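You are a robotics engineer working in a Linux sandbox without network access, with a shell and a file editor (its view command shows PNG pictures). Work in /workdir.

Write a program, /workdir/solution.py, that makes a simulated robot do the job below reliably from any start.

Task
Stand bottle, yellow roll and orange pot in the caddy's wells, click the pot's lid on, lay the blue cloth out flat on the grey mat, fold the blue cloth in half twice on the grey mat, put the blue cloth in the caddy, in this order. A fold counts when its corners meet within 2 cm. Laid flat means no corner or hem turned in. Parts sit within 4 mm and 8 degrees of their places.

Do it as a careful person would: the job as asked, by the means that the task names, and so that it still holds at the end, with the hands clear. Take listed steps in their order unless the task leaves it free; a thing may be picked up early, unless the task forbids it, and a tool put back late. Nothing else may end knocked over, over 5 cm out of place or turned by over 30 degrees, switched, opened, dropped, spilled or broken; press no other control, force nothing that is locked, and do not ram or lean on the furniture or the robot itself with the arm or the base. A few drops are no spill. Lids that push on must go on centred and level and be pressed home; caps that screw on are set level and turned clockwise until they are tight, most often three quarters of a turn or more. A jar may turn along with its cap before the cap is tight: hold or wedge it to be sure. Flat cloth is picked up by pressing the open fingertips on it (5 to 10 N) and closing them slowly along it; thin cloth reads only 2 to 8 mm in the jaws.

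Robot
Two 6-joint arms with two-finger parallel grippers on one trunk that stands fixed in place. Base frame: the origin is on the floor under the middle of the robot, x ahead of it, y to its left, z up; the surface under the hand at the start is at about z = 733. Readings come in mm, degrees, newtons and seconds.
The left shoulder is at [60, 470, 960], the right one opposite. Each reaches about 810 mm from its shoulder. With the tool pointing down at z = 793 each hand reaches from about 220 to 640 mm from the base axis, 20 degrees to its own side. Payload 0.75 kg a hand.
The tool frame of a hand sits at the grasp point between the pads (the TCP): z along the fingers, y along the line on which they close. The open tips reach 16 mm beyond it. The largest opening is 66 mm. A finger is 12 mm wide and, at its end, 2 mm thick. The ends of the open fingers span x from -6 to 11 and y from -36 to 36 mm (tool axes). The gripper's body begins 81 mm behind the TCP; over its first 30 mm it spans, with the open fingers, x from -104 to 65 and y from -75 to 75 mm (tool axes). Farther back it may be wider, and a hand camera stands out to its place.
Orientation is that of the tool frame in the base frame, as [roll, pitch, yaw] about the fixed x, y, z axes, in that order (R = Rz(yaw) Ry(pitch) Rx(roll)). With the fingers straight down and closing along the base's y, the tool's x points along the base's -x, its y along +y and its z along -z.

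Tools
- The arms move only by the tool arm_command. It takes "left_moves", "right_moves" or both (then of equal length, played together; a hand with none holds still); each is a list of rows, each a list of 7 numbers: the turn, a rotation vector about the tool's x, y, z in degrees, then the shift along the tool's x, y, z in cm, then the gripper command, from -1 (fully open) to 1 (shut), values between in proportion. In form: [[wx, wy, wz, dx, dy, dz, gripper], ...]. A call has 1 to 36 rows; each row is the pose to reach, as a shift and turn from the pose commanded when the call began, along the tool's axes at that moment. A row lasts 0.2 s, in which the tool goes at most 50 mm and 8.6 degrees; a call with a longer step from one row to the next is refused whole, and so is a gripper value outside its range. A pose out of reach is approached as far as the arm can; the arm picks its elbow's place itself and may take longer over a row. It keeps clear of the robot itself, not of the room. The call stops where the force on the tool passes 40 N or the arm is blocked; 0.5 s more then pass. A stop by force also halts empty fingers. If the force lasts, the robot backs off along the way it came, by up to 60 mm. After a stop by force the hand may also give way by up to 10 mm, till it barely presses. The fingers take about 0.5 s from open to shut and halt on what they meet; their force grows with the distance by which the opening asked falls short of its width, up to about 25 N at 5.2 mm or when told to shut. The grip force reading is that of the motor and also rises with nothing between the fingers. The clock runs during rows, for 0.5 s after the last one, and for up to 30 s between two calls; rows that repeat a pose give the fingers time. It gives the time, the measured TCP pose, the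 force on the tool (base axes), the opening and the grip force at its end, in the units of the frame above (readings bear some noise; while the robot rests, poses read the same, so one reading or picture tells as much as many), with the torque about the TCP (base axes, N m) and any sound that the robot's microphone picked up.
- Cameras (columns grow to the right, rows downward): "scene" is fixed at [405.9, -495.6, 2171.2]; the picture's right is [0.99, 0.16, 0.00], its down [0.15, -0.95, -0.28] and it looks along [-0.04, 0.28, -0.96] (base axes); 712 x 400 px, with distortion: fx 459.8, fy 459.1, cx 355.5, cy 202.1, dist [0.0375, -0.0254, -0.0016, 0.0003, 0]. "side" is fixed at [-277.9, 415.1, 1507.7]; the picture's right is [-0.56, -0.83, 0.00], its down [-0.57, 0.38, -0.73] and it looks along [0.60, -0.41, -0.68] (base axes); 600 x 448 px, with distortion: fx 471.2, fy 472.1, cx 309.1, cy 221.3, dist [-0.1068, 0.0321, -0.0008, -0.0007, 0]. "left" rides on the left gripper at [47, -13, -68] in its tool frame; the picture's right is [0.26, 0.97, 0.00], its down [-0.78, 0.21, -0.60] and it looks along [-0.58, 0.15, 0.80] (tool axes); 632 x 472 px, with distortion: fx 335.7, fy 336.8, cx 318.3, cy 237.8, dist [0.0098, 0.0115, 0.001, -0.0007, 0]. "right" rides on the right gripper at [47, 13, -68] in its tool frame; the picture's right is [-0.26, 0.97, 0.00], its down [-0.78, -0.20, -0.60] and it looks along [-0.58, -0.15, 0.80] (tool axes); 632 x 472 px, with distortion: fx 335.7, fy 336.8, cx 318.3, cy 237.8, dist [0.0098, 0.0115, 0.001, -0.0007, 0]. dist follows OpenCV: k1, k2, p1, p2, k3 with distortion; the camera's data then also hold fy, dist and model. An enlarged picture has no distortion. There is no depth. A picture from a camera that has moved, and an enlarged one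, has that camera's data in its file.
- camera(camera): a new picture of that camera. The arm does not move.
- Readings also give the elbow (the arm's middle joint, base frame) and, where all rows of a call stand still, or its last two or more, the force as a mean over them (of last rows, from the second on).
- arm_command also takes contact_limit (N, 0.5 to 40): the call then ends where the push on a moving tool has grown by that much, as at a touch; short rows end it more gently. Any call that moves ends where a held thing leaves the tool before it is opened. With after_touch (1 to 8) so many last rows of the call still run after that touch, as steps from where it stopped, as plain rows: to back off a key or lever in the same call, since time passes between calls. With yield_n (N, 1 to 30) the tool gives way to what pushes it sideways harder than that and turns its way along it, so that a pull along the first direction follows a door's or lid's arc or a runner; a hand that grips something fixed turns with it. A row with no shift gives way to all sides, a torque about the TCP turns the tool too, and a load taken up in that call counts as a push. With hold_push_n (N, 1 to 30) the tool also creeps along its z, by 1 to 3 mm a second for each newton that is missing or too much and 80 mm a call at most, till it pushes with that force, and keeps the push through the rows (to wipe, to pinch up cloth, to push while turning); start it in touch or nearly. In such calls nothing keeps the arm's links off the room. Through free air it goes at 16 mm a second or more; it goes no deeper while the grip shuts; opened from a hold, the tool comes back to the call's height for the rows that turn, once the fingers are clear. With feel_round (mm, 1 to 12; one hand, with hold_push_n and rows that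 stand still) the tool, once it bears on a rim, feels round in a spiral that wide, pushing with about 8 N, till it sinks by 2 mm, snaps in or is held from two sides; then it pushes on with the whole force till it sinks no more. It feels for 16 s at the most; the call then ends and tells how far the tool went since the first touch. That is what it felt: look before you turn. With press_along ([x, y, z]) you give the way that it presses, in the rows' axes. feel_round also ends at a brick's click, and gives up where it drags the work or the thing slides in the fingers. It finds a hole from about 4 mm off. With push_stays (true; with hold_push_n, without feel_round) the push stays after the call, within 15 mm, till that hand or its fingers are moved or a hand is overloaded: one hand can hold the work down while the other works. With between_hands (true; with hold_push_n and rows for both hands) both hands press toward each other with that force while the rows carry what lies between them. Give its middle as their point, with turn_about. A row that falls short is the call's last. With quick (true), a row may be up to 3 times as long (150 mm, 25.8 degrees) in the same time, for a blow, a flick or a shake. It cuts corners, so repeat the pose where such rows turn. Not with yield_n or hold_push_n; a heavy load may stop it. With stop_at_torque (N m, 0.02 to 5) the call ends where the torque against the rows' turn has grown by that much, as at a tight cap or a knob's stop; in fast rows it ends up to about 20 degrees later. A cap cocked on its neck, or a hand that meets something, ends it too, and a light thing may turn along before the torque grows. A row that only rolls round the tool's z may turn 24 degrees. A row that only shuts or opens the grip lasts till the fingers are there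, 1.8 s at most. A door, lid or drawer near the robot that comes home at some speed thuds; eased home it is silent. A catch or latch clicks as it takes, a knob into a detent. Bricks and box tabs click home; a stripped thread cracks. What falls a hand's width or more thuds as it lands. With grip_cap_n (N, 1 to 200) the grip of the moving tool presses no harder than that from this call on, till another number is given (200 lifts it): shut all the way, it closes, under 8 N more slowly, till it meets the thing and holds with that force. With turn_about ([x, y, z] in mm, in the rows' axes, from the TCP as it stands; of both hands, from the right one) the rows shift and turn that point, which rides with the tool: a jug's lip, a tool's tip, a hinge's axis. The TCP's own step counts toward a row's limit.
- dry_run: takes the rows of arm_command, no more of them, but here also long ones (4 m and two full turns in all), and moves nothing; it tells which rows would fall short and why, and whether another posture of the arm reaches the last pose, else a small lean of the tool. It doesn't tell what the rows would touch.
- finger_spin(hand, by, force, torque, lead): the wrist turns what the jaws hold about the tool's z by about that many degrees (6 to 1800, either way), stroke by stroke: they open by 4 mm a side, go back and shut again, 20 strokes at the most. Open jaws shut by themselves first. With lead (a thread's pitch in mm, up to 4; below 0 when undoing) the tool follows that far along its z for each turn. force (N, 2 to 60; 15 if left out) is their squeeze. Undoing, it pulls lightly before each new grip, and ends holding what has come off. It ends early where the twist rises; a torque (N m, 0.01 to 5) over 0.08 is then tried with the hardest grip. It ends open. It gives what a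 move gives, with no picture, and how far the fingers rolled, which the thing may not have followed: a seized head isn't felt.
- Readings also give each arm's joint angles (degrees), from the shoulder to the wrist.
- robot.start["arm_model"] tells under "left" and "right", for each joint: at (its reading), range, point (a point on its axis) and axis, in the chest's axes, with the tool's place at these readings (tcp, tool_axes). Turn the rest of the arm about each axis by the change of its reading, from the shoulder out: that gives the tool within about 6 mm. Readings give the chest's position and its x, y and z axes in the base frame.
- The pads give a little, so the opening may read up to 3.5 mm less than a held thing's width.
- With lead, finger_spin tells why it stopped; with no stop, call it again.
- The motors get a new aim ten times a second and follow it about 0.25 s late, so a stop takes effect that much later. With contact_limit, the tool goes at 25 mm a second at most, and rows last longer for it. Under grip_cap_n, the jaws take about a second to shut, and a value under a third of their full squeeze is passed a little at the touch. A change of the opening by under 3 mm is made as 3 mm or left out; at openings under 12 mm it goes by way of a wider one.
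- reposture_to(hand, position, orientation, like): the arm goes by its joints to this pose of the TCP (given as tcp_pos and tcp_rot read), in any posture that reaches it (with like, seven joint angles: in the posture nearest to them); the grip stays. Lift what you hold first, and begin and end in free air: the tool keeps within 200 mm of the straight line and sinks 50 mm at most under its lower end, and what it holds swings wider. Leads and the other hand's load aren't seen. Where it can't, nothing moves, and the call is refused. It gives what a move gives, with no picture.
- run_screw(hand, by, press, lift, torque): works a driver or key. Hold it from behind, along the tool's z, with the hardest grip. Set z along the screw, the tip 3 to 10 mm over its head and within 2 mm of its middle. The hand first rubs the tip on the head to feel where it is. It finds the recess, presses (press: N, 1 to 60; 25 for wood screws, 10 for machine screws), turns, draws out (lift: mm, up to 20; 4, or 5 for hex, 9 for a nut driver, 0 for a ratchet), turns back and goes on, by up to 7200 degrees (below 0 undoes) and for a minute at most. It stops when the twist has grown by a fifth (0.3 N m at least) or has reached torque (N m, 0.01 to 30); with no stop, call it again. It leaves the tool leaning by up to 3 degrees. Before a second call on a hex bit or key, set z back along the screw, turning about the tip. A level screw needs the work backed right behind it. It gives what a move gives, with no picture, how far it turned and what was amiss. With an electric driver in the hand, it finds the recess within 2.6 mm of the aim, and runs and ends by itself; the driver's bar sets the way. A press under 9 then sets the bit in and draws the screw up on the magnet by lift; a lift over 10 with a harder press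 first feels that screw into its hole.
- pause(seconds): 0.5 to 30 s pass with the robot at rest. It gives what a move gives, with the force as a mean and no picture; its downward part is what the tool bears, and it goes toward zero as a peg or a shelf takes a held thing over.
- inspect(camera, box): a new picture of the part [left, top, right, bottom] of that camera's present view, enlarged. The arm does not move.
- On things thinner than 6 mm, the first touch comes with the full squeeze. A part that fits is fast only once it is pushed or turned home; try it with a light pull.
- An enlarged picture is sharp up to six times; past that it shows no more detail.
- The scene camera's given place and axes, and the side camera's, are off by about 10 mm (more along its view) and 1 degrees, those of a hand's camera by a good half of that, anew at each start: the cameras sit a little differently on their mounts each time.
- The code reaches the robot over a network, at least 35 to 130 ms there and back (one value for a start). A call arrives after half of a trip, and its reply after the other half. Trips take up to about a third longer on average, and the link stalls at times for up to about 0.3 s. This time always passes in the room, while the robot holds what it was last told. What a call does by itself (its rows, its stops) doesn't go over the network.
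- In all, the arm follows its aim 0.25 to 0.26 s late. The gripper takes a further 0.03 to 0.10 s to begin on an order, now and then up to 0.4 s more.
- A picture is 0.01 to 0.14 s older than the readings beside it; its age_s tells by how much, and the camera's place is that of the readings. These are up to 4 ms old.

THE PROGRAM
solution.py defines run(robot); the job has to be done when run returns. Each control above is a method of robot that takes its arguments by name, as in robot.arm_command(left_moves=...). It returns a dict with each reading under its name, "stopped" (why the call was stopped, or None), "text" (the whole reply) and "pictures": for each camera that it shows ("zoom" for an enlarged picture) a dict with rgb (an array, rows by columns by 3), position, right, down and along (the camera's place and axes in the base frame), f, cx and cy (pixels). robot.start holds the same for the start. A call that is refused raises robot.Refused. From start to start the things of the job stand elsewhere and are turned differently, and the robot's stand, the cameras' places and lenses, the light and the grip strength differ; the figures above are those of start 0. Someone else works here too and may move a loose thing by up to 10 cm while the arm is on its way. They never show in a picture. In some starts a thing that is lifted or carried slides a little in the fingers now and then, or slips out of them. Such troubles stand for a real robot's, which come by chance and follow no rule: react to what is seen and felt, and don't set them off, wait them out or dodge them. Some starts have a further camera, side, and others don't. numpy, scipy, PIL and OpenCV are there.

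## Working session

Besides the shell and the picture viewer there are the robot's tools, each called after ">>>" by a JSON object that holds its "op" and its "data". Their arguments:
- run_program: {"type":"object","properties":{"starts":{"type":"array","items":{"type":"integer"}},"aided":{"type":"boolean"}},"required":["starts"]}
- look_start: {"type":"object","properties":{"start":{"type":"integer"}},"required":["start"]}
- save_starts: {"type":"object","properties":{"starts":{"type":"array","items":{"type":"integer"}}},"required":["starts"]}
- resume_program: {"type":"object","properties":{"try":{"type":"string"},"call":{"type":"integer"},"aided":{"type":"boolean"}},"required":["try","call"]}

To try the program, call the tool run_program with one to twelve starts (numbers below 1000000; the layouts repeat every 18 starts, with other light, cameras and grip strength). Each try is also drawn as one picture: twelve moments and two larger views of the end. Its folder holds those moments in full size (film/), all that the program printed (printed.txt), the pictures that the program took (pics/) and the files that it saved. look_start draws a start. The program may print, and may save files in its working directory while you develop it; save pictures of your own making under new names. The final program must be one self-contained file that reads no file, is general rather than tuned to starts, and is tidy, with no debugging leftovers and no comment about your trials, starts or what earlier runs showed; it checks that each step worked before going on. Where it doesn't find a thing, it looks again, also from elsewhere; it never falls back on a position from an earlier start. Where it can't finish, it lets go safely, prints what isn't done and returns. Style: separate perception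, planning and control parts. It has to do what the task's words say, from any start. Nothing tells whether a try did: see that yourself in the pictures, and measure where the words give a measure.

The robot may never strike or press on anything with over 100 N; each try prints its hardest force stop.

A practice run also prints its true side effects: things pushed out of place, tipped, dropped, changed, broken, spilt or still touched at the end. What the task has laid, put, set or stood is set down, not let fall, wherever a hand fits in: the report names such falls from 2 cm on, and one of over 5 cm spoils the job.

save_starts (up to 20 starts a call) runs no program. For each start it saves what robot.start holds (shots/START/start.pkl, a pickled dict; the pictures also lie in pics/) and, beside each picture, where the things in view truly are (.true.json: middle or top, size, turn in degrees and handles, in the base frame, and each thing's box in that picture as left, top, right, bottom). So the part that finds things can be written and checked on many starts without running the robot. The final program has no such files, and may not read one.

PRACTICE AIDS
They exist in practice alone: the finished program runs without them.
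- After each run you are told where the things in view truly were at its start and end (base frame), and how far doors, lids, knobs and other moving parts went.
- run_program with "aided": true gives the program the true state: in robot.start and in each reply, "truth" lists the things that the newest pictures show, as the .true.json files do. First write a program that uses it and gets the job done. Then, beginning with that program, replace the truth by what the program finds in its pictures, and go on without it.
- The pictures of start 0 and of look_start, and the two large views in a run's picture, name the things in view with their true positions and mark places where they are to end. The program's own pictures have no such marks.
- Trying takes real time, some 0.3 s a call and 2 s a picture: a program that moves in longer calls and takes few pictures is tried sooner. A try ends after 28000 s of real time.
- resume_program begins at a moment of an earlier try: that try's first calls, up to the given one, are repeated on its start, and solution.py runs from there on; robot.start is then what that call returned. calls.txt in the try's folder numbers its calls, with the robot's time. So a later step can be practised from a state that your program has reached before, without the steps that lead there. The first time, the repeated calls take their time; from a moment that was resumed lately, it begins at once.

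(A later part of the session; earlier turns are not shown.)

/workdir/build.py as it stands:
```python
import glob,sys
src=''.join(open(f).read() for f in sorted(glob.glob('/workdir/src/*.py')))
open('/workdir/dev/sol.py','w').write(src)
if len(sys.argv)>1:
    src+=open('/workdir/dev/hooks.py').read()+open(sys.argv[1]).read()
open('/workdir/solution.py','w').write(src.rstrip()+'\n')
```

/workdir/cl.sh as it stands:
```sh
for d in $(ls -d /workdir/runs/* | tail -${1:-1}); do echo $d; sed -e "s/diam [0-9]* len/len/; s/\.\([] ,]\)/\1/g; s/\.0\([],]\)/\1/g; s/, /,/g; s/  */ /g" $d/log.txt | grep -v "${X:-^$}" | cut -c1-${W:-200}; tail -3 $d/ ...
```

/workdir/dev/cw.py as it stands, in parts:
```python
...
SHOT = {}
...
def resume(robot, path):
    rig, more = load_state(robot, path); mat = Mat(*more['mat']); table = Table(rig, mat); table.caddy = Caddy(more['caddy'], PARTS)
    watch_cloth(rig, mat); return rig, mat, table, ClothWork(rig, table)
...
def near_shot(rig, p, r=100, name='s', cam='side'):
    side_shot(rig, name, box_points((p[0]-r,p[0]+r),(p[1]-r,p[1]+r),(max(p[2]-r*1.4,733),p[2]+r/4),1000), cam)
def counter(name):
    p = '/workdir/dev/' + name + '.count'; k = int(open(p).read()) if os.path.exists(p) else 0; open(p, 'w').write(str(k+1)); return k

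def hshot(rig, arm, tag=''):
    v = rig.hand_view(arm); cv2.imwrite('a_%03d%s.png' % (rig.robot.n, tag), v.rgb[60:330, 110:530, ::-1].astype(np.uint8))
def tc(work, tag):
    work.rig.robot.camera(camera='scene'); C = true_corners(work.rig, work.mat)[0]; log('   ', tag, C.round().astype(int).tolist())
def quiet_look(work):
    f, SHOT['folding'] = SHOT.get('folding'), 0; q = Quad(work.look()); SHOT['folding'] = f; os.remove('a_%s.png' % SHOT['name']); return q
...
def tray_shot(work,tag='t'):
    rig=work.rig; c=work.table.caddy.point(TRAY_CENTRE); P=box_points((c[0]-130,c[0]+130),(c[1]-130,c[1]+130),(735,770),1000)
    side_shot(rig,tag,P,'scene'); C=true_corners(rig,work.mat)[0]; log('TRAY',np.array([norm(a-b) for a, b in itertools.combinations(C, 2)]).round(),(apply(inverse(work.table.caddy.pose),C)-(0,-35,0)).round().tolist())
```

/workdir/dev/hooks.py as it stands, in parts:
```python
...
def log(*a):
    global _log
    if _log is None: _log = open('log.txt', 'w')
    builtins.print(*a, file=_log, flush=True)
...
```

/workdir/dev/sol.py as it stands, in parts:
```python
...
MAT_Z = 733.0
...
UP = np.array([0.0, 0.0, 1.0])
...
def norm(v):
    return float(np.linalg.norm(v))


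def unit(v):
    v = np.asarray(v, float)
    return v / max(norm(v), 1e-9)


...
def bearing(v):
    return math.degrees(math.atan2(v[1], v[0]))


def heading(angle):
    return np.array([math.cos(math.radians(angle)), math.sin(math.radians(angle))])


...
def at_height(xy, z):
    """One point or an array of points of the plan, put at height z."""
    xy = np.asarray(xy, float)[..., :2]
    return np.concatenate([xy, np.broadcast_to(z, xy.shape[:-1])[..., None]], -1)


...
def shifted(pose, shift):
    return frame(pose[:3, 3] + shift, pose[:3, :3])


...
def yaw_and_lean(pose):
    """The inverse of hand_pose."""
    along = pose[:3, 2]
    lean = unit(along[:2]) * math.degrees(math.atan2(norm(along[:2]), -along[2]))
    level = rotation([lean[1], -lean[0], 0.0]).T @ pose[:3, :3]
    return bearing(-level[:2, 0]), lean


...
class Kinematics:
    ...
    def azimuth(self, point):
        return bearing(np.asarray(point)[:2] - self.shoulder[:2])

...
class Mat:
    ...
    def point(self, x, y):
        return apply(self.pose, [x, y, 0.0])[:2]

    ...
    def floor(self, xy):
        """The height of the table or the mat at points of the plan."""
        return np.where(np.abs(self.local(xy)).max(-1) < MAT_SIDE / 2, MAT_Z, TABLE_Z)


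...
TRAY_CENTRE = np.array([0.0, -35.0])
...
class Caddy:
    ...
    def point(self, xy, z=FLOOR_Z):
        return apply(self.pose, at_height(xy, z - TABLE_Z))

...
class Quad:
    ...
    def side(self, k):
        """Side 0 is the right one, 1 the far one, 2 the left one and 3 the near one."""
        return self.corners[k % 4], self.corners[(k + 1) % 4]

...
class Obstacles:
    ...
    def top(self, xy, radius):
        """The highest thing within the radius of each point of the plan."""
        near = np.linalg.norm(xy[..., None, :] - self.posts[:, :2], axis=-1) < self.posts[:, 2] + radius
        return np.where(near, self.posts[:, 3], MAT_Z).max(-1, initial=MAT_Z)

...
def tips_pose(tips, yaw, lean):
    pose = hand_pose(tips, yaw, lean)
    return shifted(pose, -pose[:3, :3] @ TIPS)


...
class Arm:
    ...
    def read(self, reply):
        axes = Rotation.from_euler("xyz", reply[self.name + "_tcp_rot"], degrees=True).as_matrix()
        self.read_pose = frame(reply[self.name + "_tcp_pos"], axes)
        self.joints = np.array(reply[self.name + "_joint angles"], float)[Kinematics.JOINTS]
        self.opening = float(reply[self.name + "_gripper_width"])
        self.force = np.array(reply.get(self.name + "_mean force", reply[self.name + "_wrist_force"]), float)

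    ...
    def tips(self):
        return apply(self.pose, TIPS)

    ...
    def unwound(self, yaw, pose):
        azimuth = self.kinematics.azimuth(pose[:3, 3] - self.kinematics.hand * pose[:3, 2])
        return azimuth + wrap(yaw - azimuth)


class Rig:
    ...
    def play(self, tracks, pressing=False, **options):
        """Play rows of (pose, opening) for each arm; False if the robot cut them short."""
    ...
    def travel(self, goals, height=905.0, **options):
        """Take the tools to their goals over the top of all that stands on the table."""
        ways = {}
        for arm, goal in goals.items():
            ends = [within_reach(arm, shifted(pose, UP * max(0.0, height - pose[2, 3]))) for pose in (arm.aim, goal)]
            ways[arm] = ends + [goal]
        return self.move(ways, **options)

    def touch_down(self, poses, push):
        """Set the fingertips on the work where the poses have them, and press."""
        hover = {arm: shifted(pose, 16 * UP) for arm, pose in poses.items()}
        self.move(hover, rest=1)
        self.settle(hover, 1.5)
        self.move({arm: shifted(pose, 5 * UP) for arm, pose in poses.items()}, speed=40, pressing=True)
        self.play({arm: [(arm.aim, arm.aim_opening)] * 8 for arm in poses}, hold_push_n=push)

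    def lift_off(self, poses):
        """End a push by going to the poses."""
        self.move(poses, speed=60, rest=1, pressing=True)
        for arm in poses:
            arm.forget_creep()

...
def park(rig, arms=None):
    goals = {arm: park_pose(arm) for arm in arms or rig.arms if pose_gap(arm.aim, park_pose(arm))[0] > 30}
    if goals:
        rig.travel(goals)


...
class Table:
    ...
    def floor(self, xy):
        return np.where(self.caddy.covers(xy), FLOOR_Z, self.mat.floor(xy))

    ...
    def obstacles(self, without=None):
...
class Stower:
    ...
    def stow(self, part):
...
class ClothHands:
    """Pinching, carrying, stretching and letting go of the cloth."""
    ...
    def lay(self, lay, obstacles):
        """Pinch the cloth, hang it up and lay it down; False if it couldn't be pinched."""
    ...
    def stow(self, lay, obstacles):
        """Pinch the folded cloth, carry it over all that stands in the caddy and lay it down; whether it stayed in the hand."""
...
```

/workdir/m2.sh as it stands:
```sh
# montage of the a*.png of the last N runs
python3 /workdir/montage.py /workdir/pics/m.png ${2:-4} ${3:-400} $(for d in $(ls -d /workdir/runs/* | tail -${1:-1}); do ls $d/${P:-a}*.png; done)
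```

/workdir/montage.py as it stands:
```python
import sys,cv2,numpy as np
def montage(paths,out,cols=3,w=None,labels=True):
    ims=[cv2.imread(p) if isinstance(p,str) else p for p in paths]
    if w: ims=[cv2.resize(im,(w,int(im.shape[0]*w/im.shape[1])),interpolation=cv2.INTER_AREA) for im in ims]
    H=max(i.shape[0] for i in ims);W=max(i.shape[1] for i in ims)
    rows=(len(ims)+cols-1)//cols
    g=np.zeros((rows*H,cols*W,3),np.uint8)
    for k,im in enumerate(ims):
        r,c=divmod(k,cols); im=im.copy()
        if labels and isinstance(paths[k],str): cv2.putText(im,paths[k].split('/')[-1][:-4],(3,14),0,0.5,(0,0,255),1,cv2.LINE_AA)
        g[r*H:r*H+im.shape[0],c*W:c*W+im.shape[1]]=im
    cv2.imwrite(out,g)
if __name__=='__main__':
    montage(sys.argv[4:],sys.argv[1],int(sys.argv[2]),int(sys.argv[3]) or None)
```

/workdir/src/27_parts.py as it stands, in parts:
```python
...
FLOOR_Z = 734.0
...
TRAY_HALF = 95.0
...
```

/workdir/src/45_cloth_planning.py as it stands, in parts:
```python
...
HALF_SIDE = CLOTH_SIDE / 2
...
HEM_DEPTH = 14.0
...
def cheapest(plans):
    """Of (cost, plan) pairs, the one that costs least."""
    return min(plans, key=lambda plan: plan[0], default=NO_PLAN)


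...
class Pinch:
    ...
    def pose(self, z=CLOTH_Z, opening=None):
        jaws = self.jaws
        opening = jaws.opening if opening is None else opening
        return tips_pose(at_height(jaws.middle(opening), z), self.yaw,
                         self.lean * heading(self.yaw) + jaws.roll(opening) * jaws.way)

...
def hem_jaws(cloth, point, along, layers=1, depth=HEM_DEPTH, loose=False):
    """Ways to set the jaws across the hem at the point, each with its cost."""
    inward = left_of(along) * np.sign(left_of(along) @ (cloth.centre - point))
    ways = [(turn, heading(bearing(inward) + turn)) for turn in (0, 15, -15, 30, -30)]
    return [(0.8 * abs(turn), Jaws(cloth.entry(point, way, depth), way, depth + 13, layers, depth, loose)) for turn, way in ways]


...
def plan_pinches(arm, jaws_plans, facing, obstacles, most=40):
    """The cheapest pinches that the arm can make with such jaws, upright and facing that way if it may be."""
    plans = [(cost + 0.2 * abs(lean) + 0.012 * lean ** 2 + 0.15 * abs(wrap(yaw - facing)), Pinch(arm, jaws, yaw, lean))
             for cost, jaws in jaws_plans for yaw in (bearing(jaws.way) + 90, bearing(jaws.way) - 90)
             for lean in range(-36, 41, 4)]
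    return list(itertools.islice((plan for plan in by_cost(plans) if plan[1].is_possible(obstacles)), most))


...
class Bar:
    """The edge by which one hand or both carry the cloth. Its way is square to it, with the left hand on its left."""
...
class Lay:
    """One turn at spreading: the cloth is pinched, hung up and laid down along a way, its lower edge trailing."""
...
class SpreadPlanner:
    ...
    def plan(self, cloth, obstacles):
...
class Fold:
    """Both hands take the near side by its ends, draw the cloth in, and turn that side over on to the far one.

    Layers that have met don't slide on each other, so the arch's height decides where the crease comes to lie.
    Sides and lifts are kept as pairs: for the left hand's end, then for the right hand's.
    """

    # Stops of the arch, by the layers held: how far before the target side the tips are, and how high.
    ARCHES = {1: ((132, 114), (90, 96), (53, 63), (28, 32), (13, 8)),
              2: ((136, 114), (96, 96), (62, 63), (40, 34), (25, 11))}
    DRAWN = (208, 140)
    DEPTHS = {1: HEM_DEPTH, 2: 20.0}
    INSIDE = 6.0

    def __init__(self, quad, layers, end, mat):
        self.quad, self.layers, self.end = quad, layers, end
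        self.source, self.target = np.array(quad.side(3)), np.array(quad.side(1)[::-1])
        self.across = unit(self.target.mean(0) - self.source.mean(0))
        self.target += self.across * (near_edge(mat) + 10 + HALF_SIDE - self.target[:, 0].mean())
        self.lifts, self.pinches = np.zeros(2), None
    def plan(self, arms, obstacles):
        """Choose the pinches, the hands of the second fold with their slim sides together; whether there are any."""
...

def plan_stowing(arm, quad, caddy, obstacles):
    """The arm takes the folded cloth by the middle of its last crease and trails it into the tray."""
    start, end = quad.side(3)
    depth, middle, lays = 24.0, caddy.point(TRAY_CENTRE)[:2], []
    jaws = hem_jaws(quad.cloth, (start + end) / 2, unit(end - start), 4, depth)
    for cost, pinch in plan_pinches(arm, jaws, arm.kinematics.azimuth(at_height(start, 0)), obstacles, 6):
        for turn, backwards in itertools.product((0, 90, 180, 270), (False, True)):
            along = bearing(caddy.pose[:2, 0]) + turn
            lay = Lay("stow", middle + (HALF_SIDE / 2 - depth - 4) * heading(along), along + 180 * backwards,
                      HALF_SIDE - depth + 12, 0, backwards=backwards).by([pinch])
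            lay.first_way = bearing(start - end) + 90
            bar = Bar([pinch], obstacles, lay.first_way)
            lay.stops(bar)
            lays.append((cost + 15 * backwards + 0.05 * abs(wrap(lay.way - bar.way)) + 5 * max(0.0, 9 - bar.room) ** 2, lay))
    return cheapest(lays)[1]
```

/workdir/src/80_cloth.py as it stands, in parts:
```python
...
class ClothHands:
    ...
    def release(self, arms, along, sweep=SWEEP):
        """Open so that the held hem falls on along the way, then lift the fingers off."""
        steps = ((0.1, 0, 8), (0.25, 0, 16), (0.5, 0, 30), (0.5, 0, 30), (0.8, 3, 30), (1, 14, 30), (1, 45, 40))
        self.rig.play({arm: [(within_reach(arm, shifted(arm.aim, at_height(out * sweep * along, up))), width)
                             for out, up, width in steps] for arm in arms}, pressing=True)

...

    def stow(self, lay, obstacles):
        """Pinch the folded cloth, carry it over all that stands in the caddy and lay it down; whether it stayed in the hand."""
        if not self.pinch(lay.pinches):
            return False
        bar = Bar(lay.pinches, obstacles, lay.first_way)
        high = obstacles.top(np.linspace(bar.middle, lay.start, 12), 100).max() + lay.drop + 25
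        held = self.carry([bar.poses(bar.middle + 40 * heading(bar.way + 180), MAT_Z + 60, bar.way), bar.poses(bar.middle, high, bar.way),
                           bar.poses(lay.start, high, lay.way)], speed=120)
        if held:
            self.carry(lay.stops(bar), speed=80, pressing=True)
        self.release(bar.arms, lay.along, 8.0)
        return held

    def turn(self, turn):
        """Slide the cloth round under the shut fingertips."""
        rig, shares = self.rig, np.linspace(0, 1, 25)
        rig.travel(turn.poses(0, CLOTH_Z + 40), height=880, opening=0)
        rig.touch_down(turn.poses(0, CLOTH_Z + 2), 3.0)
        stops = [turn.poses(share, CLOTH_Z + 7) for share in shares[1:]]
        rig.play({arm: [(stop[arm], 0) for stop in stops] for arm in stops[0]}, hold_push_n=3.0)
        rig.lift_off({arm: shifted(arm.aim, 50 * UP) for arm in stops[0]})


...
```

View /workdir/pics/m.png

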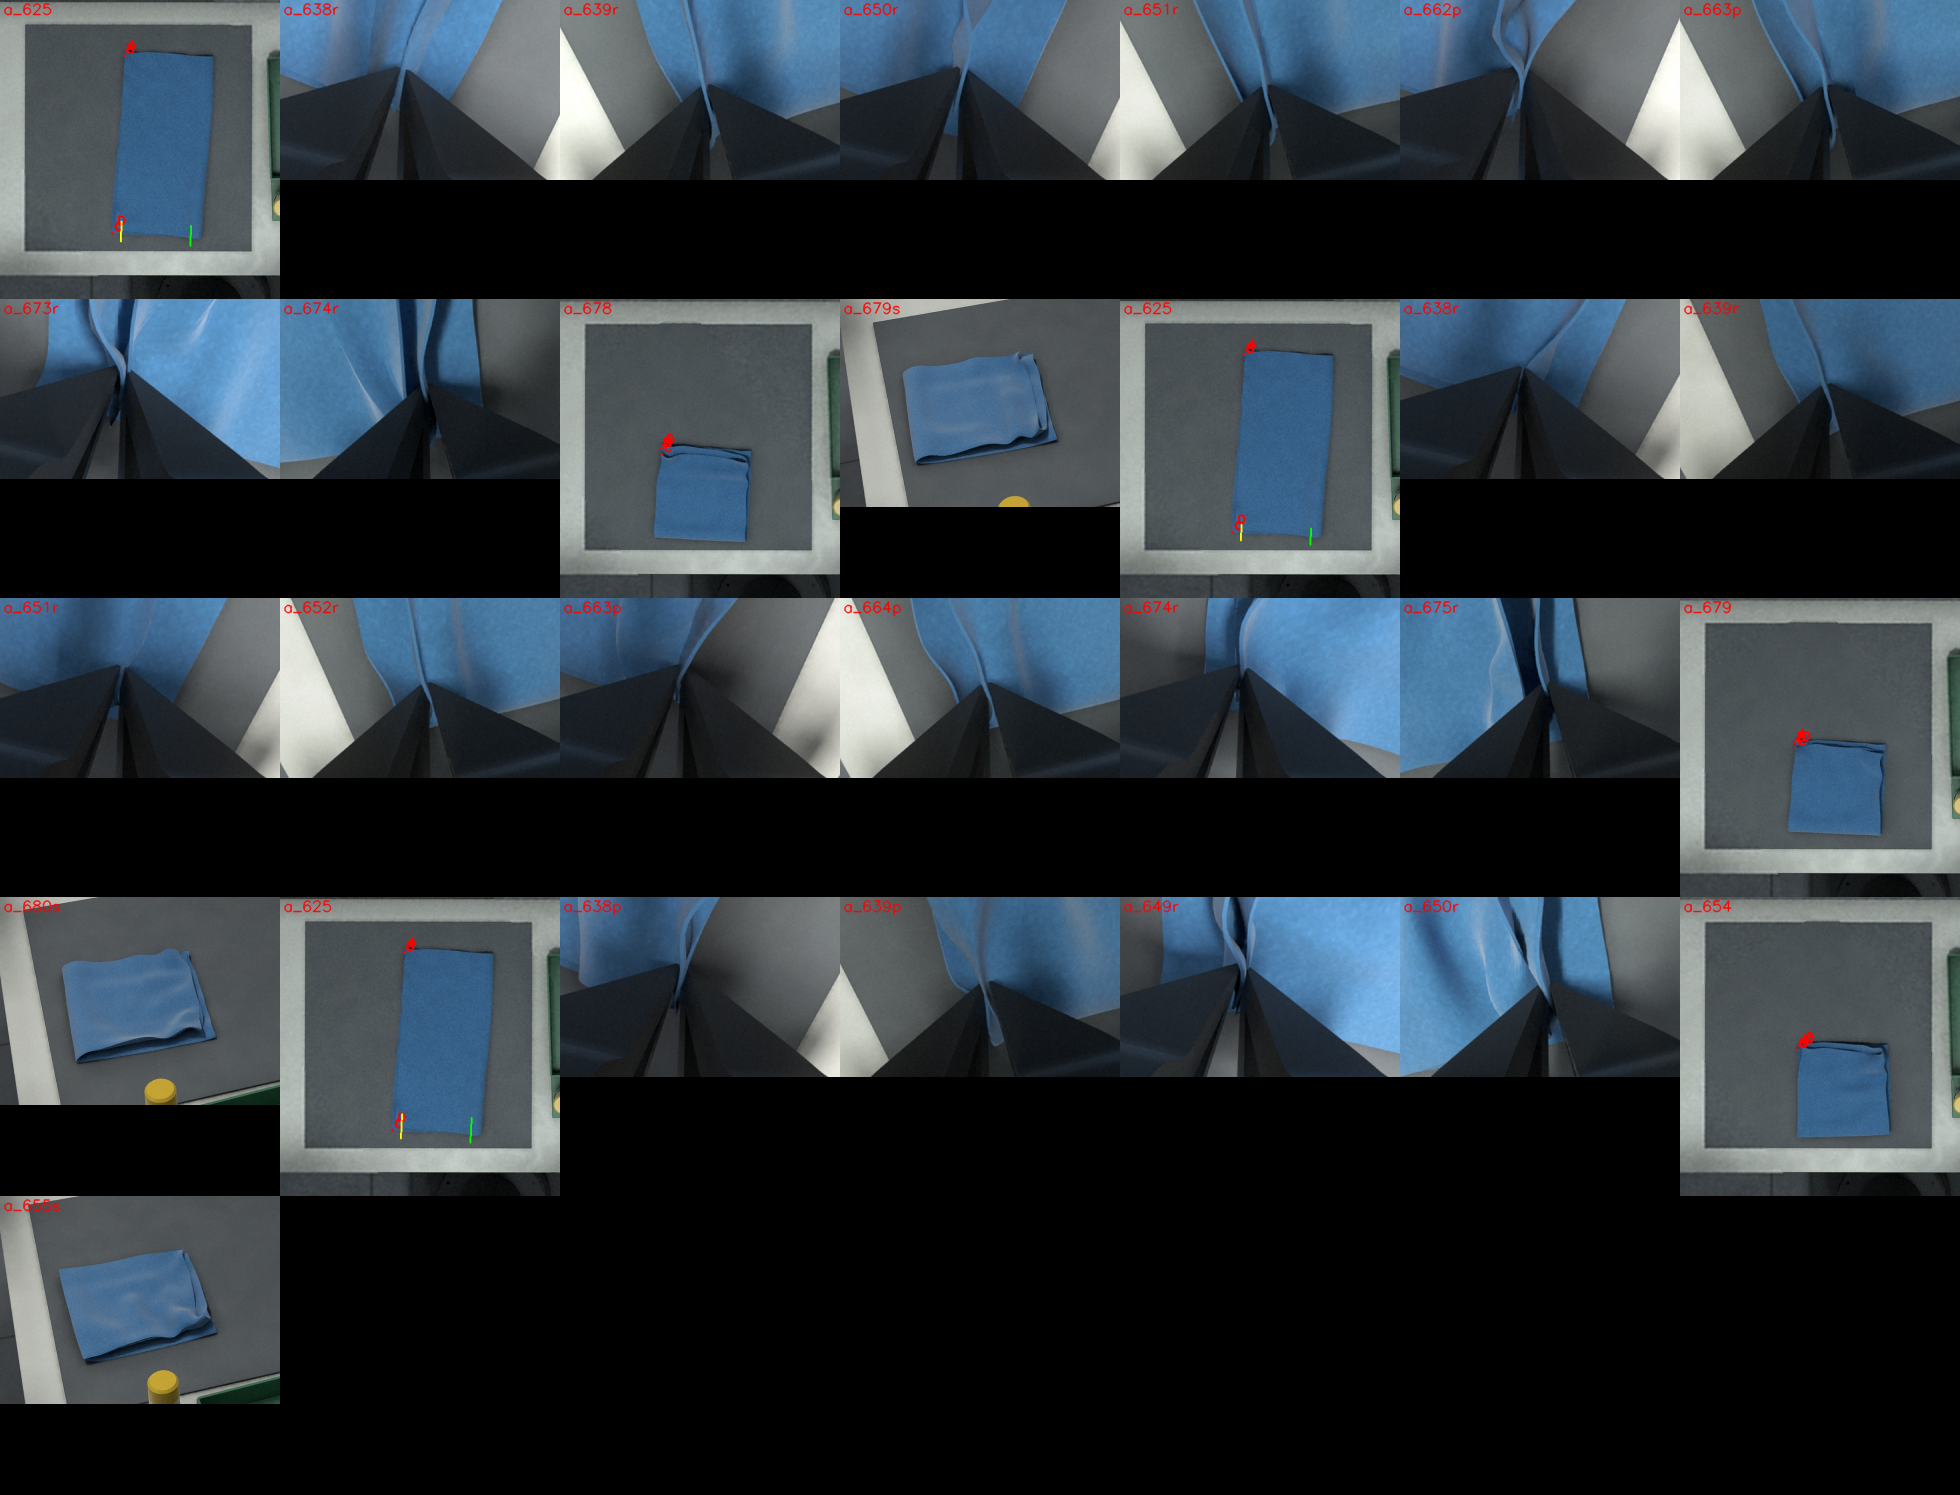

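```bash
cd /workdir; python3 - <<'E'
import re
p='src/45_cloth_planning.py'; s=open(p).read()
s=s.replace("2: ((136, 114), (96, 96), (62, 63), (40, 34), (25, 11))}","2: ((138, 114), (98, 96), (64, 63), (42, 34), (26, 11))}").replace("DEPTHS = {1: HEM_DEPTH, 2: 20.0}","DEPTHS = {1: HEM_DEPTH, 2: 28.0}")
s=s.replace('''def plan_stowing(arm, quad, caddy, obstacles):''','''def plan_stowing(arm, quad, caddy, obstacles, side=1, share=0.5, depth=34.0, layers=4):''')
s=s.replace('''    start, end = quad.side(3)
    depth, middle, lays = 24.0, caddy.point(TRAY_CENTRE)[:2], []
    jaws = hem_jaws(quad.cloth, (start + end) / 2, unit(end - start), 4, depth)''','''    start, end = quad.side(side)
    middle, lays = caddy.point(TRAY_CENTRE)[:2], []
    jaws = hem_jaws(quad.cloth, start + share * (end - start), unit(end - start), layers, depth, True)''')
s=s.replace('''lay = Lay("stow", middle + (HALF_SIDE / 2 - depth - 4) * heading(along), along + 180 * backwards,''','''lay = Lay("stow", middle + (HALF_SIDE / 2 - depth - 4) * heading(along) + (share - 0.5) * HALF_SIDE * heading(along + 180 * backwards + 90), along + 180 * backwards,''')
open(p,'w').write(s)
E
cat > dev/e46.py <<'E'
exec(open('/workdir/dev/cw.py').read())
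def run(robot):
    rig,mat,table,work=resume(robot,'/workdir/runs/060_start2/fold2.pkl')
    q=quiet_look(work); SHOT['folding']=1; k=counter('e46')
    exec(open('/workdir/dev/v46.py').read(),globals()); kw=variant(k,work); log('variant',k,kw)
    old=ClothHands.pinch
    def pinch(h,ps,*a):
        r=old(h,ps,*a); tc(work,'pinched'); [hshot(rig,p.arm,'p') for p in ps]; return r
    ClothHands.pinch=pinch
    car=ClothHands.carry; n=itertools.count()
    def carry(h,*a,**k):
        r=car(h,*a,**k)
        if next(n)==0: near_shot(rig,rig.right.tips-(0,0,20),110,'h'); tc(work,'hung')
        return r
    ClothHands.carry=carry
    ob=table.obstacles(); lay=plan_stowing(rig.right,q,table.caddy,ob,**kw); log('lay',lay.way,lay.along,lay.end); work.hands.stow(lay,ob); park(rig); tray_shot(work)
E
cat > dev/v46.py <<'E'
def variant(k,work):
    return [dict(side=1,depth=34.),dict(side=3,depth=40.),dict(side=0,depth=34.),dict(side=2,depth=34.)][k]
E
python3 build.py dev/e46.py
```

```text
(no output)
```

>>> {"op": "resume_program", "data": {"try": "060_start2", "call": 655, "aided": true}}

```text
start 2: the program ran to its end; ended at 855 s after 22 calls; force stops 0; side effects: none; picture: runs/061_start2/film.png
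truly, at the start (base frame, mm): caddy middle [476.0, -285.0, 745.0], turned 93.0 degrees; small cleaner bottle middle [351.0, 305.0, 782.0], turned 11.0 degrees; bag roll middle [495.0, 275.0, 772.0], turned 150.0 degrees; shard pot middle [299.0, 460.0, 760.0], turned 9.0 degrees; shard pot lid middle [477.0, 379.0, 743.0], turned 96.0 degrees; blue cloth middle [643.0, 373.0, 747.0], its own corners [[682.0, 446.0, 731.0], [636.0, 381.0, 731.0], [554.0, 298.0, 731.0], [687.0, 349.0, 731.0]], 20% lying open; grey mat top [475.0, 29.0, 733.0], turned -90.0 degrees; caddy top [511.0, -283.0, 734.0], turned 93.0 degrees
truly, at the end (base frame, mm): caddy middle [476.0, -283.0, 745.0], turned 92.0 degrees; small cleaner bottle middle [381.0, -357.0, 786.0], turned 50.0 degrees; bag roll middle [376.0, -209.0, 776.0], turned 84.0 degrees; shard pot middle [377.0, -281.0, 764.0], turned -44.0 degrees; shard pot lid middle [377.0, -281.0, 801.0], turned 94.0 degrees; blue cloth middle [488.0, -307.0, 748.0], its own corners [[539.0, -250.0, 735.0], [502.0, -272.0, 735.0], [545.0, -220.0, 736.0], [552.0, -239.0, 735.0]], 23% lying open; grey mat top [475.0, 29.0, 733.0], turned -90.0 degrees; caddy top [511.0, -282.0, 734.0], turned 92.0 degrees
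```

>>> {"op": "resume_program", "data": {"try": "060_start2", "call": 655, "aided": true}}

```text
start 2: the program ran to its end; ended at 850 s after 20 calls; force stops 0; side effects: none; picture: runs/062_start2/film.png
truly, at the start (base frame, mm): caddy middle [476.0, -285.0, 745.0], turned 93.0 degrees; small cleaner bottle middle [351.0, 305.0, 782.0], turned 11.0 degrees; bag roll middle [495.0, 275.0, 772.0], turned 150.0 degrees; shard pot middle [299.0, 460.0, 760.0], turned 9.0 degrees; shard pot lid middle [477.0, 379.0, 743.0], turned 96.0 degrees; blue cloth middle [643.0, 373.0, 747.0], its own corners [[682.0, 446.0, 731.0], [636.0, 381.0, 731.0], [554.0, 298.0, 731.0], [687.0, 349.0, 731.0]], 20% lying open; grey mat top [475.0, 29.0, 733.0], turned -90.0 degrees; caddy top [511.0, -283.0, 734.0], turned 93.0 degrees
truly, at the end (base frame, mm): caddy middle [476.0, -283.0, 745.0], turned 92.0 degrees; small cleaner bottle middle [381.0, -357.0, 786.0], turned 50.0 degrees; bag roll middle [376.0, -209.0, 776.0], turned 84.0 degrees; shard pot middle [377.0, -281.0, 764.0], turned -44.0 degrees; shard pot lid middle [377.0, -281.0, 801.0], turned 94.0 degrees; blue cloth middle [545.0, -277.0, 745.0], its own corners [[610.0, -206.0, 767.0], [570.0, -222.0, 735.0], [598.0, -200.0, 755.0], [608.0, -206.0, 767.0]], 24% lying open; grey mat top [475.0, 29.0, 733.0], turned -90.0 degrees; caddy top [511.0, -282.0, 734.0], turned 92.0 degrees
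truly, parts that move: white order box left lid wing turns from 90 (shut) to 0 (open) degrees: 0 at the start, 0 to 0 on the way, 0 at the end; white order box left back ear turns from 90 (shut) to 0 (open) degrees: 0 at the start, 0 to 0 on the way, 0 at the end
```

>>> {"op": "resume_program", "data": {"try": "060_start2", "call": 655, "aided": true}}

```text
start 2: the program ran to its end; ended at 850 s after 20 calls; force stops 0; side effects: none; picture: runs/063_start2/film.png
truly, at the start (base frame, mm): caddy middle [476.0, -285.0, 745.0], turned 93.0 degrees; small cleaner bottle middle [351.0, 305.0, 782.0], turned 11.0 degrees; bag roll middle [495.0, 275.0, 772.0], turned 150.0 degrees; shard pot middle [299.0, 460.0, 760.0], turned 9.0 degrees; shard pot lid middle [477.0, 379.0, 743.0], turned 96.0 degrees; blue cloth middle [643.0, 373.0, 747.0], its own corners [[682.0, 446.0, 731.0], [636.0, 381.0, 731.0], [554.0, 298.0, 731.0], [687.0, 349.0, 731.0]], 20% lying open; grey mat top [475.0, 29.0, 733.0], turned -90.0 degrees; caddy top [511.0, -283.0, 734.0], turned 93.0 degrees
truly, at the end (base frame, mm): caddy middle [476.0, -283.0, 745.0], turned 92.0 degrees; small cleaner bottle middle [381.0, -357.0, 786.0], turned 50.0 degrees; bag roll middle [376.0, -209.0, 776.0], turned 84.0 degrees; shard pot middle [377.0, -281.0, 764.0], turned -44.0 degrees; shard pot lid middle [377.0, -281.0, 801.0], turned 94.0 degrees; blue cloth middle [501.0, -249.0, 747.0], its own corners [[470.0, -186.0, 770.0], [453.0, -190.0, 758.0], [568.0, -194.0, 740.0], [568.0, -207.0, 735.0]], 19% lying open; grey mat top [475.0, 29.0, 733.0], turned -90.0 degrees; caddy top [511.0, -282.0, 734.0], turned 92.0 degrees; blue tablet carton middle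 [268.0, -555.0, 738.0], turned 3.0 degrees
truly, parts that move: white order box left lid wing turns from 90 (shut) to 0 (open) degrees: 0 at the start, 0 to 0 on the way, 0 at the end; white order box left back ear turns from 90 (shut) to 0 (open) degrees: 0 at the start, 0 to 0 on the way, 0 at the end
```

```bash
cd /workdir; X="LOOK" bash cl.sh 3; bash m2.sh 3 3 380
```

```text
/workdir/runs/061_start2
variant 0 {'side': 1,'depth': 34.0}
lay 361.9742872117449 [1 0] [ 548.3 -282.5]
 ._pinch r4 y87 l16 -> 3.4 [ 0 10 21]
 .cloth_share 0.28
 pinched [[458,58,739],[450,62,740],[449,60,760],[455,52,753]]
 hung [[438,-224,952],[480,-222,803],[424,-221,988],[450,-231,982]]
TRAY [43 31 17 67 60 20] [[31,-28,3],[11,10,3],[61,-35,4],[42,-41,3]]
/workdir/runs/062_start2
variant 1 {'side': 3,'depth': 40.0}
lay 181.97428721174492 [-1 -0] [ 483.8 -284.8]
 ._pinch r4 y92 l0 -> 2.9 [ 1 1 15]
 .cloth_share 0.00
 pinched [[477,63,738],[470,66,740],[471,57,743],[480,54,739]]
 hung [[586,-222,762],[583,-219,765],[607,-216,780],[592,-229,763]]
TRAY [54 18 2 41 52 17] [[73,-100,36],[58,-60,3],[79,-89,24],[73,-98,36]]
/workdir/runs/063_start2
variant 2 {'side': 0,'depth': 34.0}
lay 271.9742872117449 [ 0 -1] [ 514.3 -319 ]
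 ._pinch r4 y0 l0 -> 2.2 [-2 -1 16]
 .cloth_share 0.30
 pinched [[463,69,739],[456,73,740],[459,60,743],[466,61,739]]
 hung [[467,-168,748],[452,-172,756],[560,-178,838],[564,-185,834]]
TRAY [ 21 103 106 116 119 14] [[98,39,38],[94,56,26],[86,-59,8],[73,-58,3]]
```

View /workdir/pics/m.png

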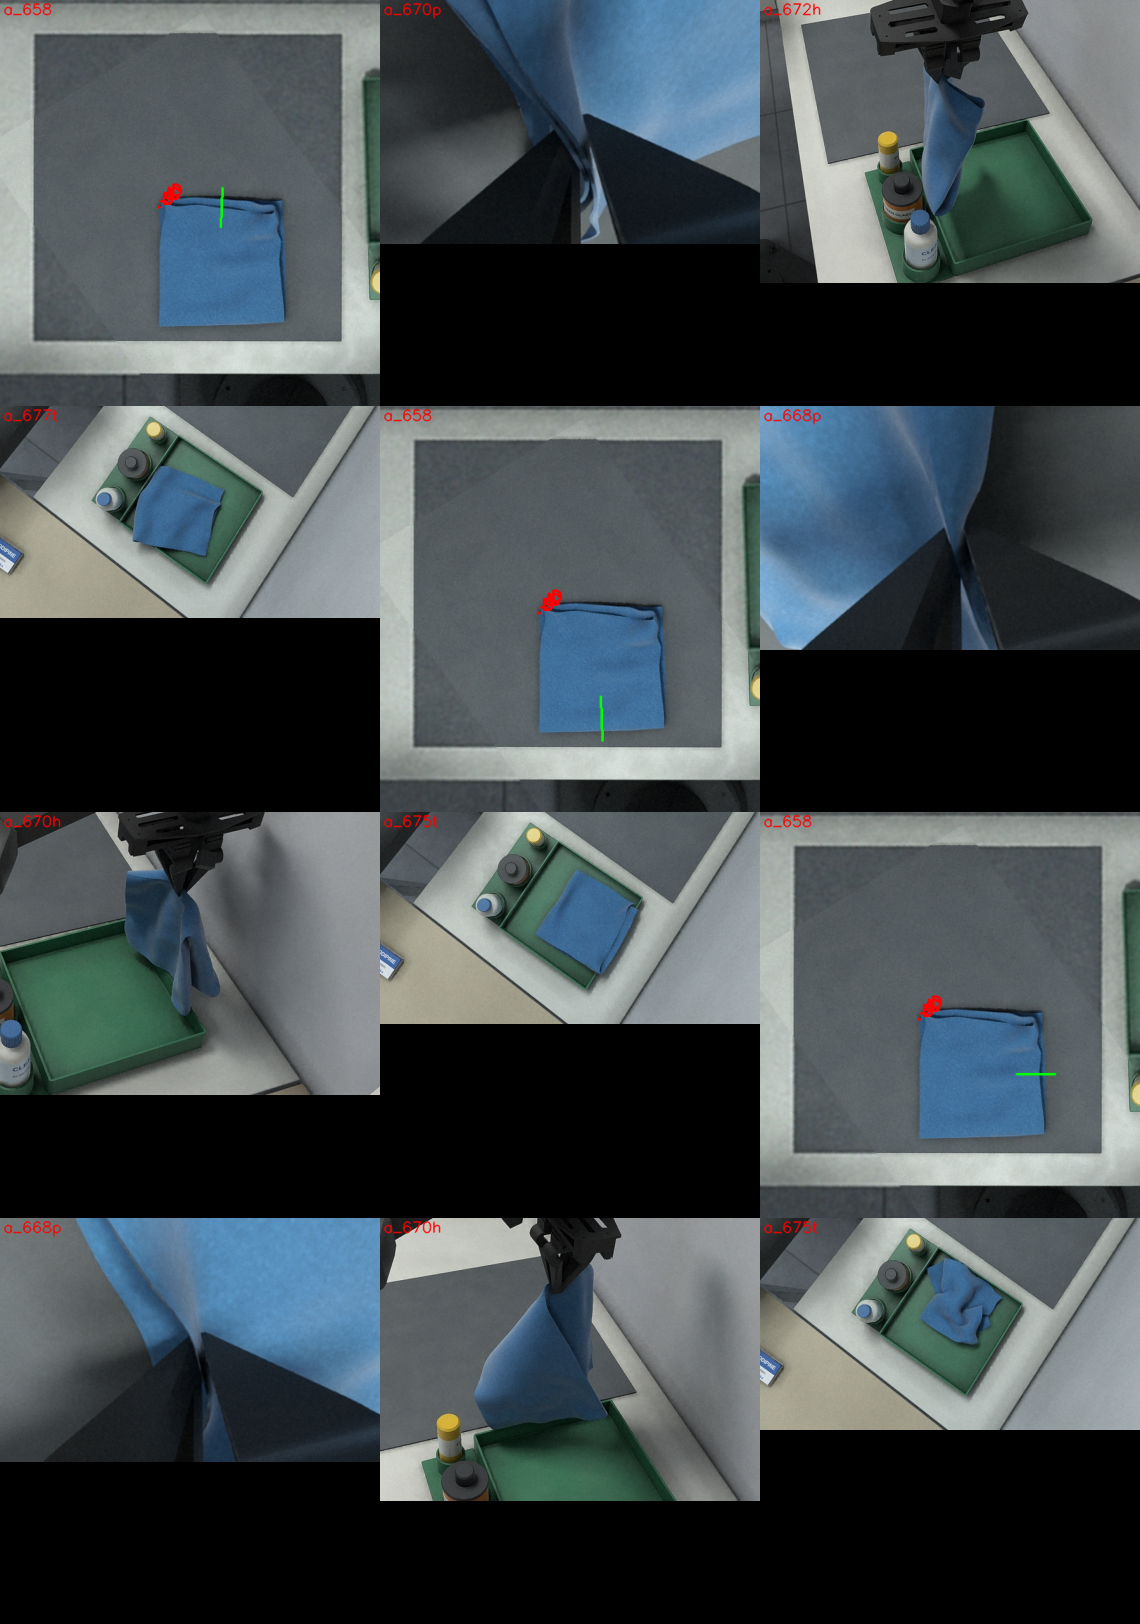

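```bash
cd /workdir; python3 - <<'E'
import json,glob,numpy as np
for k in range(18):
    t=json.load(open(f'shots/{k}/pics/000_scene.true.json')); t=t if isinstance(t,list) else t['things']
    c=[x for x in t if x['name']=='caddy']; m=[x for x in t if x['name']=='grey mat'][0]
    cen=[x for x in c if 'centre' in x][0]; top=[x for x in c if 'top' in x][0]
    d=np.array(cen['centre'][:2])-top['top'][:2]
    oth=[(x['name'][:12],[int(v) for v in x['centre']]) for x in t if 'centre' in x and x['name'] not in('caddy','blue cloth') and np.hypot(*(np.array(x['centre'][:2])-top['top'][:2]))<260]
    print(k,'mat',m['top'][:2],'tray',top['top'][:2],'wells toward %.0f'%np.degrees(np.arctan2(d[1],d[0])),oth)
E
cat > dev/e47.py <<'E'
exec(open('/workdir/dev/cw.py').read())
def run(robot):
    rig,mat,table,work=resume(robot,'/workdir/runs/060_start2/fold2.pkl'); a=rig.right
    for xy in ((390,-120),(390,-30),(350,-120),(350,-10)):
        T=tips_pose(at_height(xy,733),-90+135,np.zeros(2)); rig.travel({a:shifted(T,50*UP)},height=800,opening=0); rig.touch_down({a:shifted(T,6*UP)},2.0); o=[]
        for F in (2,4,8):
            rig.play({a:[(a.aim,0)]*10},hold_push_n=F); o.append((F,a.tips.round(1).tolist(),round(a.force[2],1)))
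        log(xy,o); rig.lift_off({a:shifted(T,50*UP)})
E
python3 build.py dev/e47.py
```

```text
0 mat [425.0, 29.0] tray [418.0, -383.0] wells toward 51 []
1 mat [475.0, 29.0] tray [491.0, -358.0] wells toward 141 []
2 mat [475.0, 29.0] tray [511.0, -283.0] wells toward -177 []
3 mat [475.0, 29.0] tray [437.0, -317.0] wells toward -44 []
4 mat [425.0, -71.0] tray [474.0, -402.0] wells toward -145 []
5 mat [475.0, 29.0] tray [426.0, -309.0] wells toward -61 []
6 mat [475.0, 29.0] tray [492.0, -337.0] wells toward 97 []
7 mat [475.0, 29.0] tray [483.0, -369.0] wells toward -163 []
8 mat [475.0, 29.0] tray [537.0, -363.0] wells toward 128 []
9 mat [475.0, 29.0] tray [382.0, -340.0] wells toward 85 []
10 mat [425.0, -21.0] tray [451.0, -322.0] wells toward -93 []
11 mat [475.0, 29.0] tray [423.0, -313.0] wells toward 22 []
12 mat [425.0, -21.0] tray [387.0, -369.0] wells toward 15 []
13 mat [475.0, -21.0] tray [367.0, -315.0] wells toward -90 []
14 mat [475.0, 29.0] tray [535.0, -377.0] wells toward -158 []
15 mat [475.0, 29.0] tray [489.0, -318.0] wells toward 177 []
16 mat [525.0, -21.0] tray [518.0, -417.0] wells toward 52 []
17 mat [475.0, 29.0] tray [431.0, -298.0] wells toward -2 []
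```

>>> {"op": "resume_program", "data": {"try": "060_start2", "call": 655, "aided": true}}

```text
start 2: the program ran to its end; ended at 890 s after 38 calls; force stops 0; side effects: none; picture: runs/064_start2/film.png
truly, at the start (base frame, mm): caddy middle [476.0, -285.0, 745.0], turned 93.0 degrees; small cleaner bottle middle [351.0, 305.0, 782.0], turned 11.0 degrees; bag roll middle [495.0, 275.0, 772.0], turned 150.0 degrees; shard pot middle [299.0, 460.0, 760.0], turned 9.0 degrees; shard pot lid middle [477.0, 379.0, 743.0], turned 96.0 degrees; blue cloth middle [643.0, 373.0, 747.0], its own corners [[682.0, 446.0, 731.0], [636.0, 381.0, 731.0], [554.0, 298.0, 731.0], [687.0, 349.0, 731.0]], 20% lying open; grey mat top [475.0, 29.0, 733.0], turned -90.0 degrees; caddy top [511.0, -283.0, 734.0], turned 93.0 degrees
truly, at the end (base frame, mm): caddy middle [476.0, -283.0, 745.0], turned 92.0 degrees; small cleaner bottle middle [381.0, -357.0, 786.0], turned 50.0 degrees; bag roll middle [376.0, -209.0, 776.0], turned 84.0 degrees; shard pot middle [377.0, -281.0, 764.0], turned -44.0 degrees; shard pot lid middle [377.0, -281.0, 801.0], turned 94.0 degrees; blue cloth middle [390.0, -10.0, 737.0], its own corners [[460.0, 61.0, 739.0], [453.0, 64.0, 740.0], [458.0, 54.0, 743.0], [463.0, 53.0, 739.0]], 27% lying open; grey mat top [475.0, 29.0, 733.0], turned -90.0 degrees; caddy top [511.0, -282.0, 734.0], turned 92.0 degrees
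```

```bash
cd /workdir; bash cl.sh 1
```

```text
/workdir/runs/064_start2
(390,-120) [(2,[391.7,-118.6,733.6],np.float64(3.3)),(4,[391.8,-118.5,733.5],np.float64(5.4)),(8,[391.9,-118.5,733.5],np.float64(8.6))]
(390,-30) [(2,[390.6,-28.9,736.8],np.float64(5.0)),(4,[390.8,-28.6,736.6],np.float64(4.2)),(8,[391.4,-27.2,736.4],np.float64(8.7))]
(350,-120) [(2,[348.9,-118.1,733.5],np.float64(3.7)),(4,[349.4,-117.7,733.5],np.float64(5.6)),(8,[349.4,-117.6,733.5],np.float64(8.9))]
(350,-10) [(2,[351.1,-12.1,737.1],np.float64(4.2)),(4,[351.5,-11.5,736.9],np.float64(4.4)),(8,[352.2,-9.7,736.7],np.float64(8.5))]
```

```bash
cd /workdir; grep -h cloth_share runs/058*/log.txt runs/059*/log.txt runs/060*/log.txt | tr '\n' ' '; sed -n '/^TRAY_CENTRE/p;/^class Caddy/,$p' src/27_parts.py | head -90; python3 - <<'E'
p='src/45_cloth_planning.py'; s=open(p).read()
i=s.index('def plan_stowing')
s=s[:i]+'''class Stowing:
    """One hand takes the folded cloth by the middle of its last crease and draws it in over a wall of the tray.

    The rim straightens the trailing layers before they drop to the tray's floor.
    """

    DEPTH = 40.0
    HANGING = 145.0
    # Stops of the way in: how far inside that wall the tips are, and how high over the tray's floor.
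    WAY_IN = ((-35, 140), (35, 100), (90, 55), (135, 18), (152, 8))

    def __init__(self, pinch, caddy, way, obstacles):
        self.pinch, self.way, self.obstacles = pinch, way, obstacles
        self.bar = Bar([pinch], obstacles, bearing(-pinch.jaws.way))
        self.wall = caddy.point(TRAY_CENTRE)[:2] - TRAY_HALF * heading(way)

    def way_over(self):
        """Peel the cloth off the mat and carry it, hanging clear of all, to the outside of the wall."""
        bar, start = self.bar, self.wall + self.WAY_IN[0][0] * heading(self.way)
        lifted = bar.middle - 70 * heading(bar.way)
        high = self.obstacles.top(np.linspace(lifted, start, 12), 90).max() + self.HANGING + 10
        return [bar.poses((bar.middle + lifted) / 2, MAT_Z + 70, bar.way), bar.poses(lifted, high, bar.way),
                bar.poses(start, high, self.way)]

    def way_in(self):
        return [self.bar.poses(self.wall + inside * heading(self.way), FLOOR_Z + height, self.way)
                for inside, height in self.WAY_IN]

    def cost(self):
        arm = self.pinch.arm
        poses = [stop[arm] for stop in self.way_in()]
        lean = max(norm(yaw_and_lean(pose)[1]) for pose in poses)
        turn = arm.unwound(yaw_and_lean(poses[0])[0], poses[0]) - arm.unwound(self.pinch.yaw, self.pinch.pose())
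        return lean + 0.05 * abs(turn) + 5 * max(0.0, 9 - self.bar.room) ** 2


def plan_stowing(arm, quad, caddy, obstacles):
    """The easiest stowing that doesn't come from the side of the wells, or None."""
    start, end = quad.side(3)
    jaws = hem_jaws(quad.cloth, (start + end) / 2, unit(end - start), 3, Stowing.DEPTH)[:1]
    ways = bearing(caddy.point(TRAY_CENTRE) - caddy.point((0, 0))) + np.array([90.0, 180.0, 270.0])
    plans = [(cost, Stowing(pinch, caddy, way, obstacles))
             for cost, pinch in plan_pinches(arm, jaws, arm.kinematics.azimuth(at_height(start, 0)), obstacles, 4)
             for way in ways]
    return cheapest((cost + plan.cost(), plan) for cost, plan in plans)[1]


'''
open(p,'w').write(s)
p='src/80_cloth.py'; s=open(p).read()
i=s.index('    def stow(self, lay, obstacles):'); j=s.index('    def turn(self, turn):')
s=s[:i]+'''    def stow(self, stowing):
        """Pinch the folded cloth and lay it in the tray."""
        if self.pinch([stowing.pinch]):
            if self.carry(stowing.way_over(), speed=120):
                self.carry(stowing.way_in(), speed=70, pressing=True)
            self.release([stowing.pinch.arm], heading(stowing.way), 6.0)

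'''+s[j:]
open(p,'w').write(s)
s=open('dev/e46.py').read()
s=s.replace("lay=plan_stowing(rig.right,q,table.caddy,ob,**kw); log('lay',lay.way,lay.along,lay.end); work.hands.stow(lay,ob)","lay=plan_stowing(rig.right,q,table.caddy,ob); lay.way=lay.way; lay=Stowing(lay.pinch,table.caddy,kw['way'],ob) if 'way' in kw else lay; log('lay',lay.way,lay.cost()); work.hands.stow(lay)")
s=s.replace("[hshot(rig,p.arm,'p') for p in ps]; ","").replace("q=quiet_look(work);","q=quiet_look(work); SHOT.pop('im');")
open('dev/e46.py','w').write(s)
E
cat > dev/v46.py <<'E'
def variant(k,work):
    return [{},dict(way=92.),dict(way=182.)][k%3]
E
echo 0 > dev/e46.count; python3 build.py dev/e46.py
```

```text
     .cloth_share 0.70      .cloth_share 1.00      .cloth_share 0.00      .cloth_share 0.82      .cloth_share 1.00      .cloth_share 0.00      .cloth_share 0.00 TRAY_CENTRE = np.array([0.0, -35.0])
class Caddy:
    """The caddy's frame sits in the middle of its underside, with the wells at its +y end."""

    def __init__(self, pose, stowed=()):
        self.pose, self.stowed = pose, list(stowed)

    def point(self, xy, z=FLOOR_Z):
        return apply(self.pose, at_height(xy, z - TABLE_Z))

    def seat(self, part):
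        """Where the part's foot is when it is home."""
        return self.point(part.well, FLOOR_Z + (POT.height - 7 if part is LID else 0))

    def covers(self, xy):
        return np.all(np.abs(apply(inverse(self.pose), at_height(xy, 0))[..., :2]) < (98, 133), -1)

    def outlines(self, pose, eye):
        eye, rim = apply(inverse(pose), eye), RIM_Z - TABLE_Z
        hollows = [Outline.circle(at_height(part.well, rim), part.radius + 0.55, 60)
                   for part in PARTS[:3] if part not in self.stowed]
        hollows.append(Outline.polygon(TRAY_CENTRE + rectangle(TRAY_HALF, TRAY_HALF), rim, 24))
        sides = [Outline.polygon(TRAY_CENTRE + rectangle(TRAY_HALF + 2.4, TRAY_HALF + 2.4), z, 24) for z in (rim, 0)]
        sides += [Outline.polygon([0, 98] + rectangle(97, 34.6), z, 20) for z in (4.9, 0)]
        seen = [side.only((((eye - side.points) * side.outward).sum(1) > 0) == (k % 2 == 1))
                for k, side in enumerate(sides)]
        border = Outline.join(seen)
        return [("shade", Outline.join(hollows)), ("green", border.only(np.abs(border.points[:, 1] - 63.5) > 1))]

    def fitted(self, view, reaches=(5, 2.5, 1.5), least_seen=0.4):
        """The caddy as the picture shows it, and how well it fits."""
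        pose, shares = fit_outlines(view, lambda pose: self.outlines(pose, view.eye), self.pose,
                                    [reaches[0], reaches[0], 0.7, 0.1, 0.1, reaches[0] / 8], reaches, least_seen)
        return Caddy(pose, self.stowed), np.mean(shares)


def find_caddy(view, low, high, stowed=()):
    """The caddy within a box of the plan, or None."""
    green, grid = plan_image(view, colour_field(view, "green"), low, high, 2.0, 745.0)
    labels, count = ndimage.label(ndimage.binary_opening(green > 0.6, iterations=2))
    if not count:
        return None
    blob = grid[labels == 1 + np.bincount(labels.ravel())[1:].argmax()]
    centre, _, angle = cv2.minAreaRect(blob.astype(np.float32))
    guesses = [plan_pose(centre + shift * heading(angle + turn + 90), angle + turn, TABLE_Z)
               for turn in (0, 90, 180, 270) for shift in (0, 15)]
    caddy, share = max((Caddy(guess, stowed).fitted(view, (12, 6, 3, 1.5)) for guess in guesses), key=lambda fit: fit[1])
    return caddy if share > 0.45 else None
```

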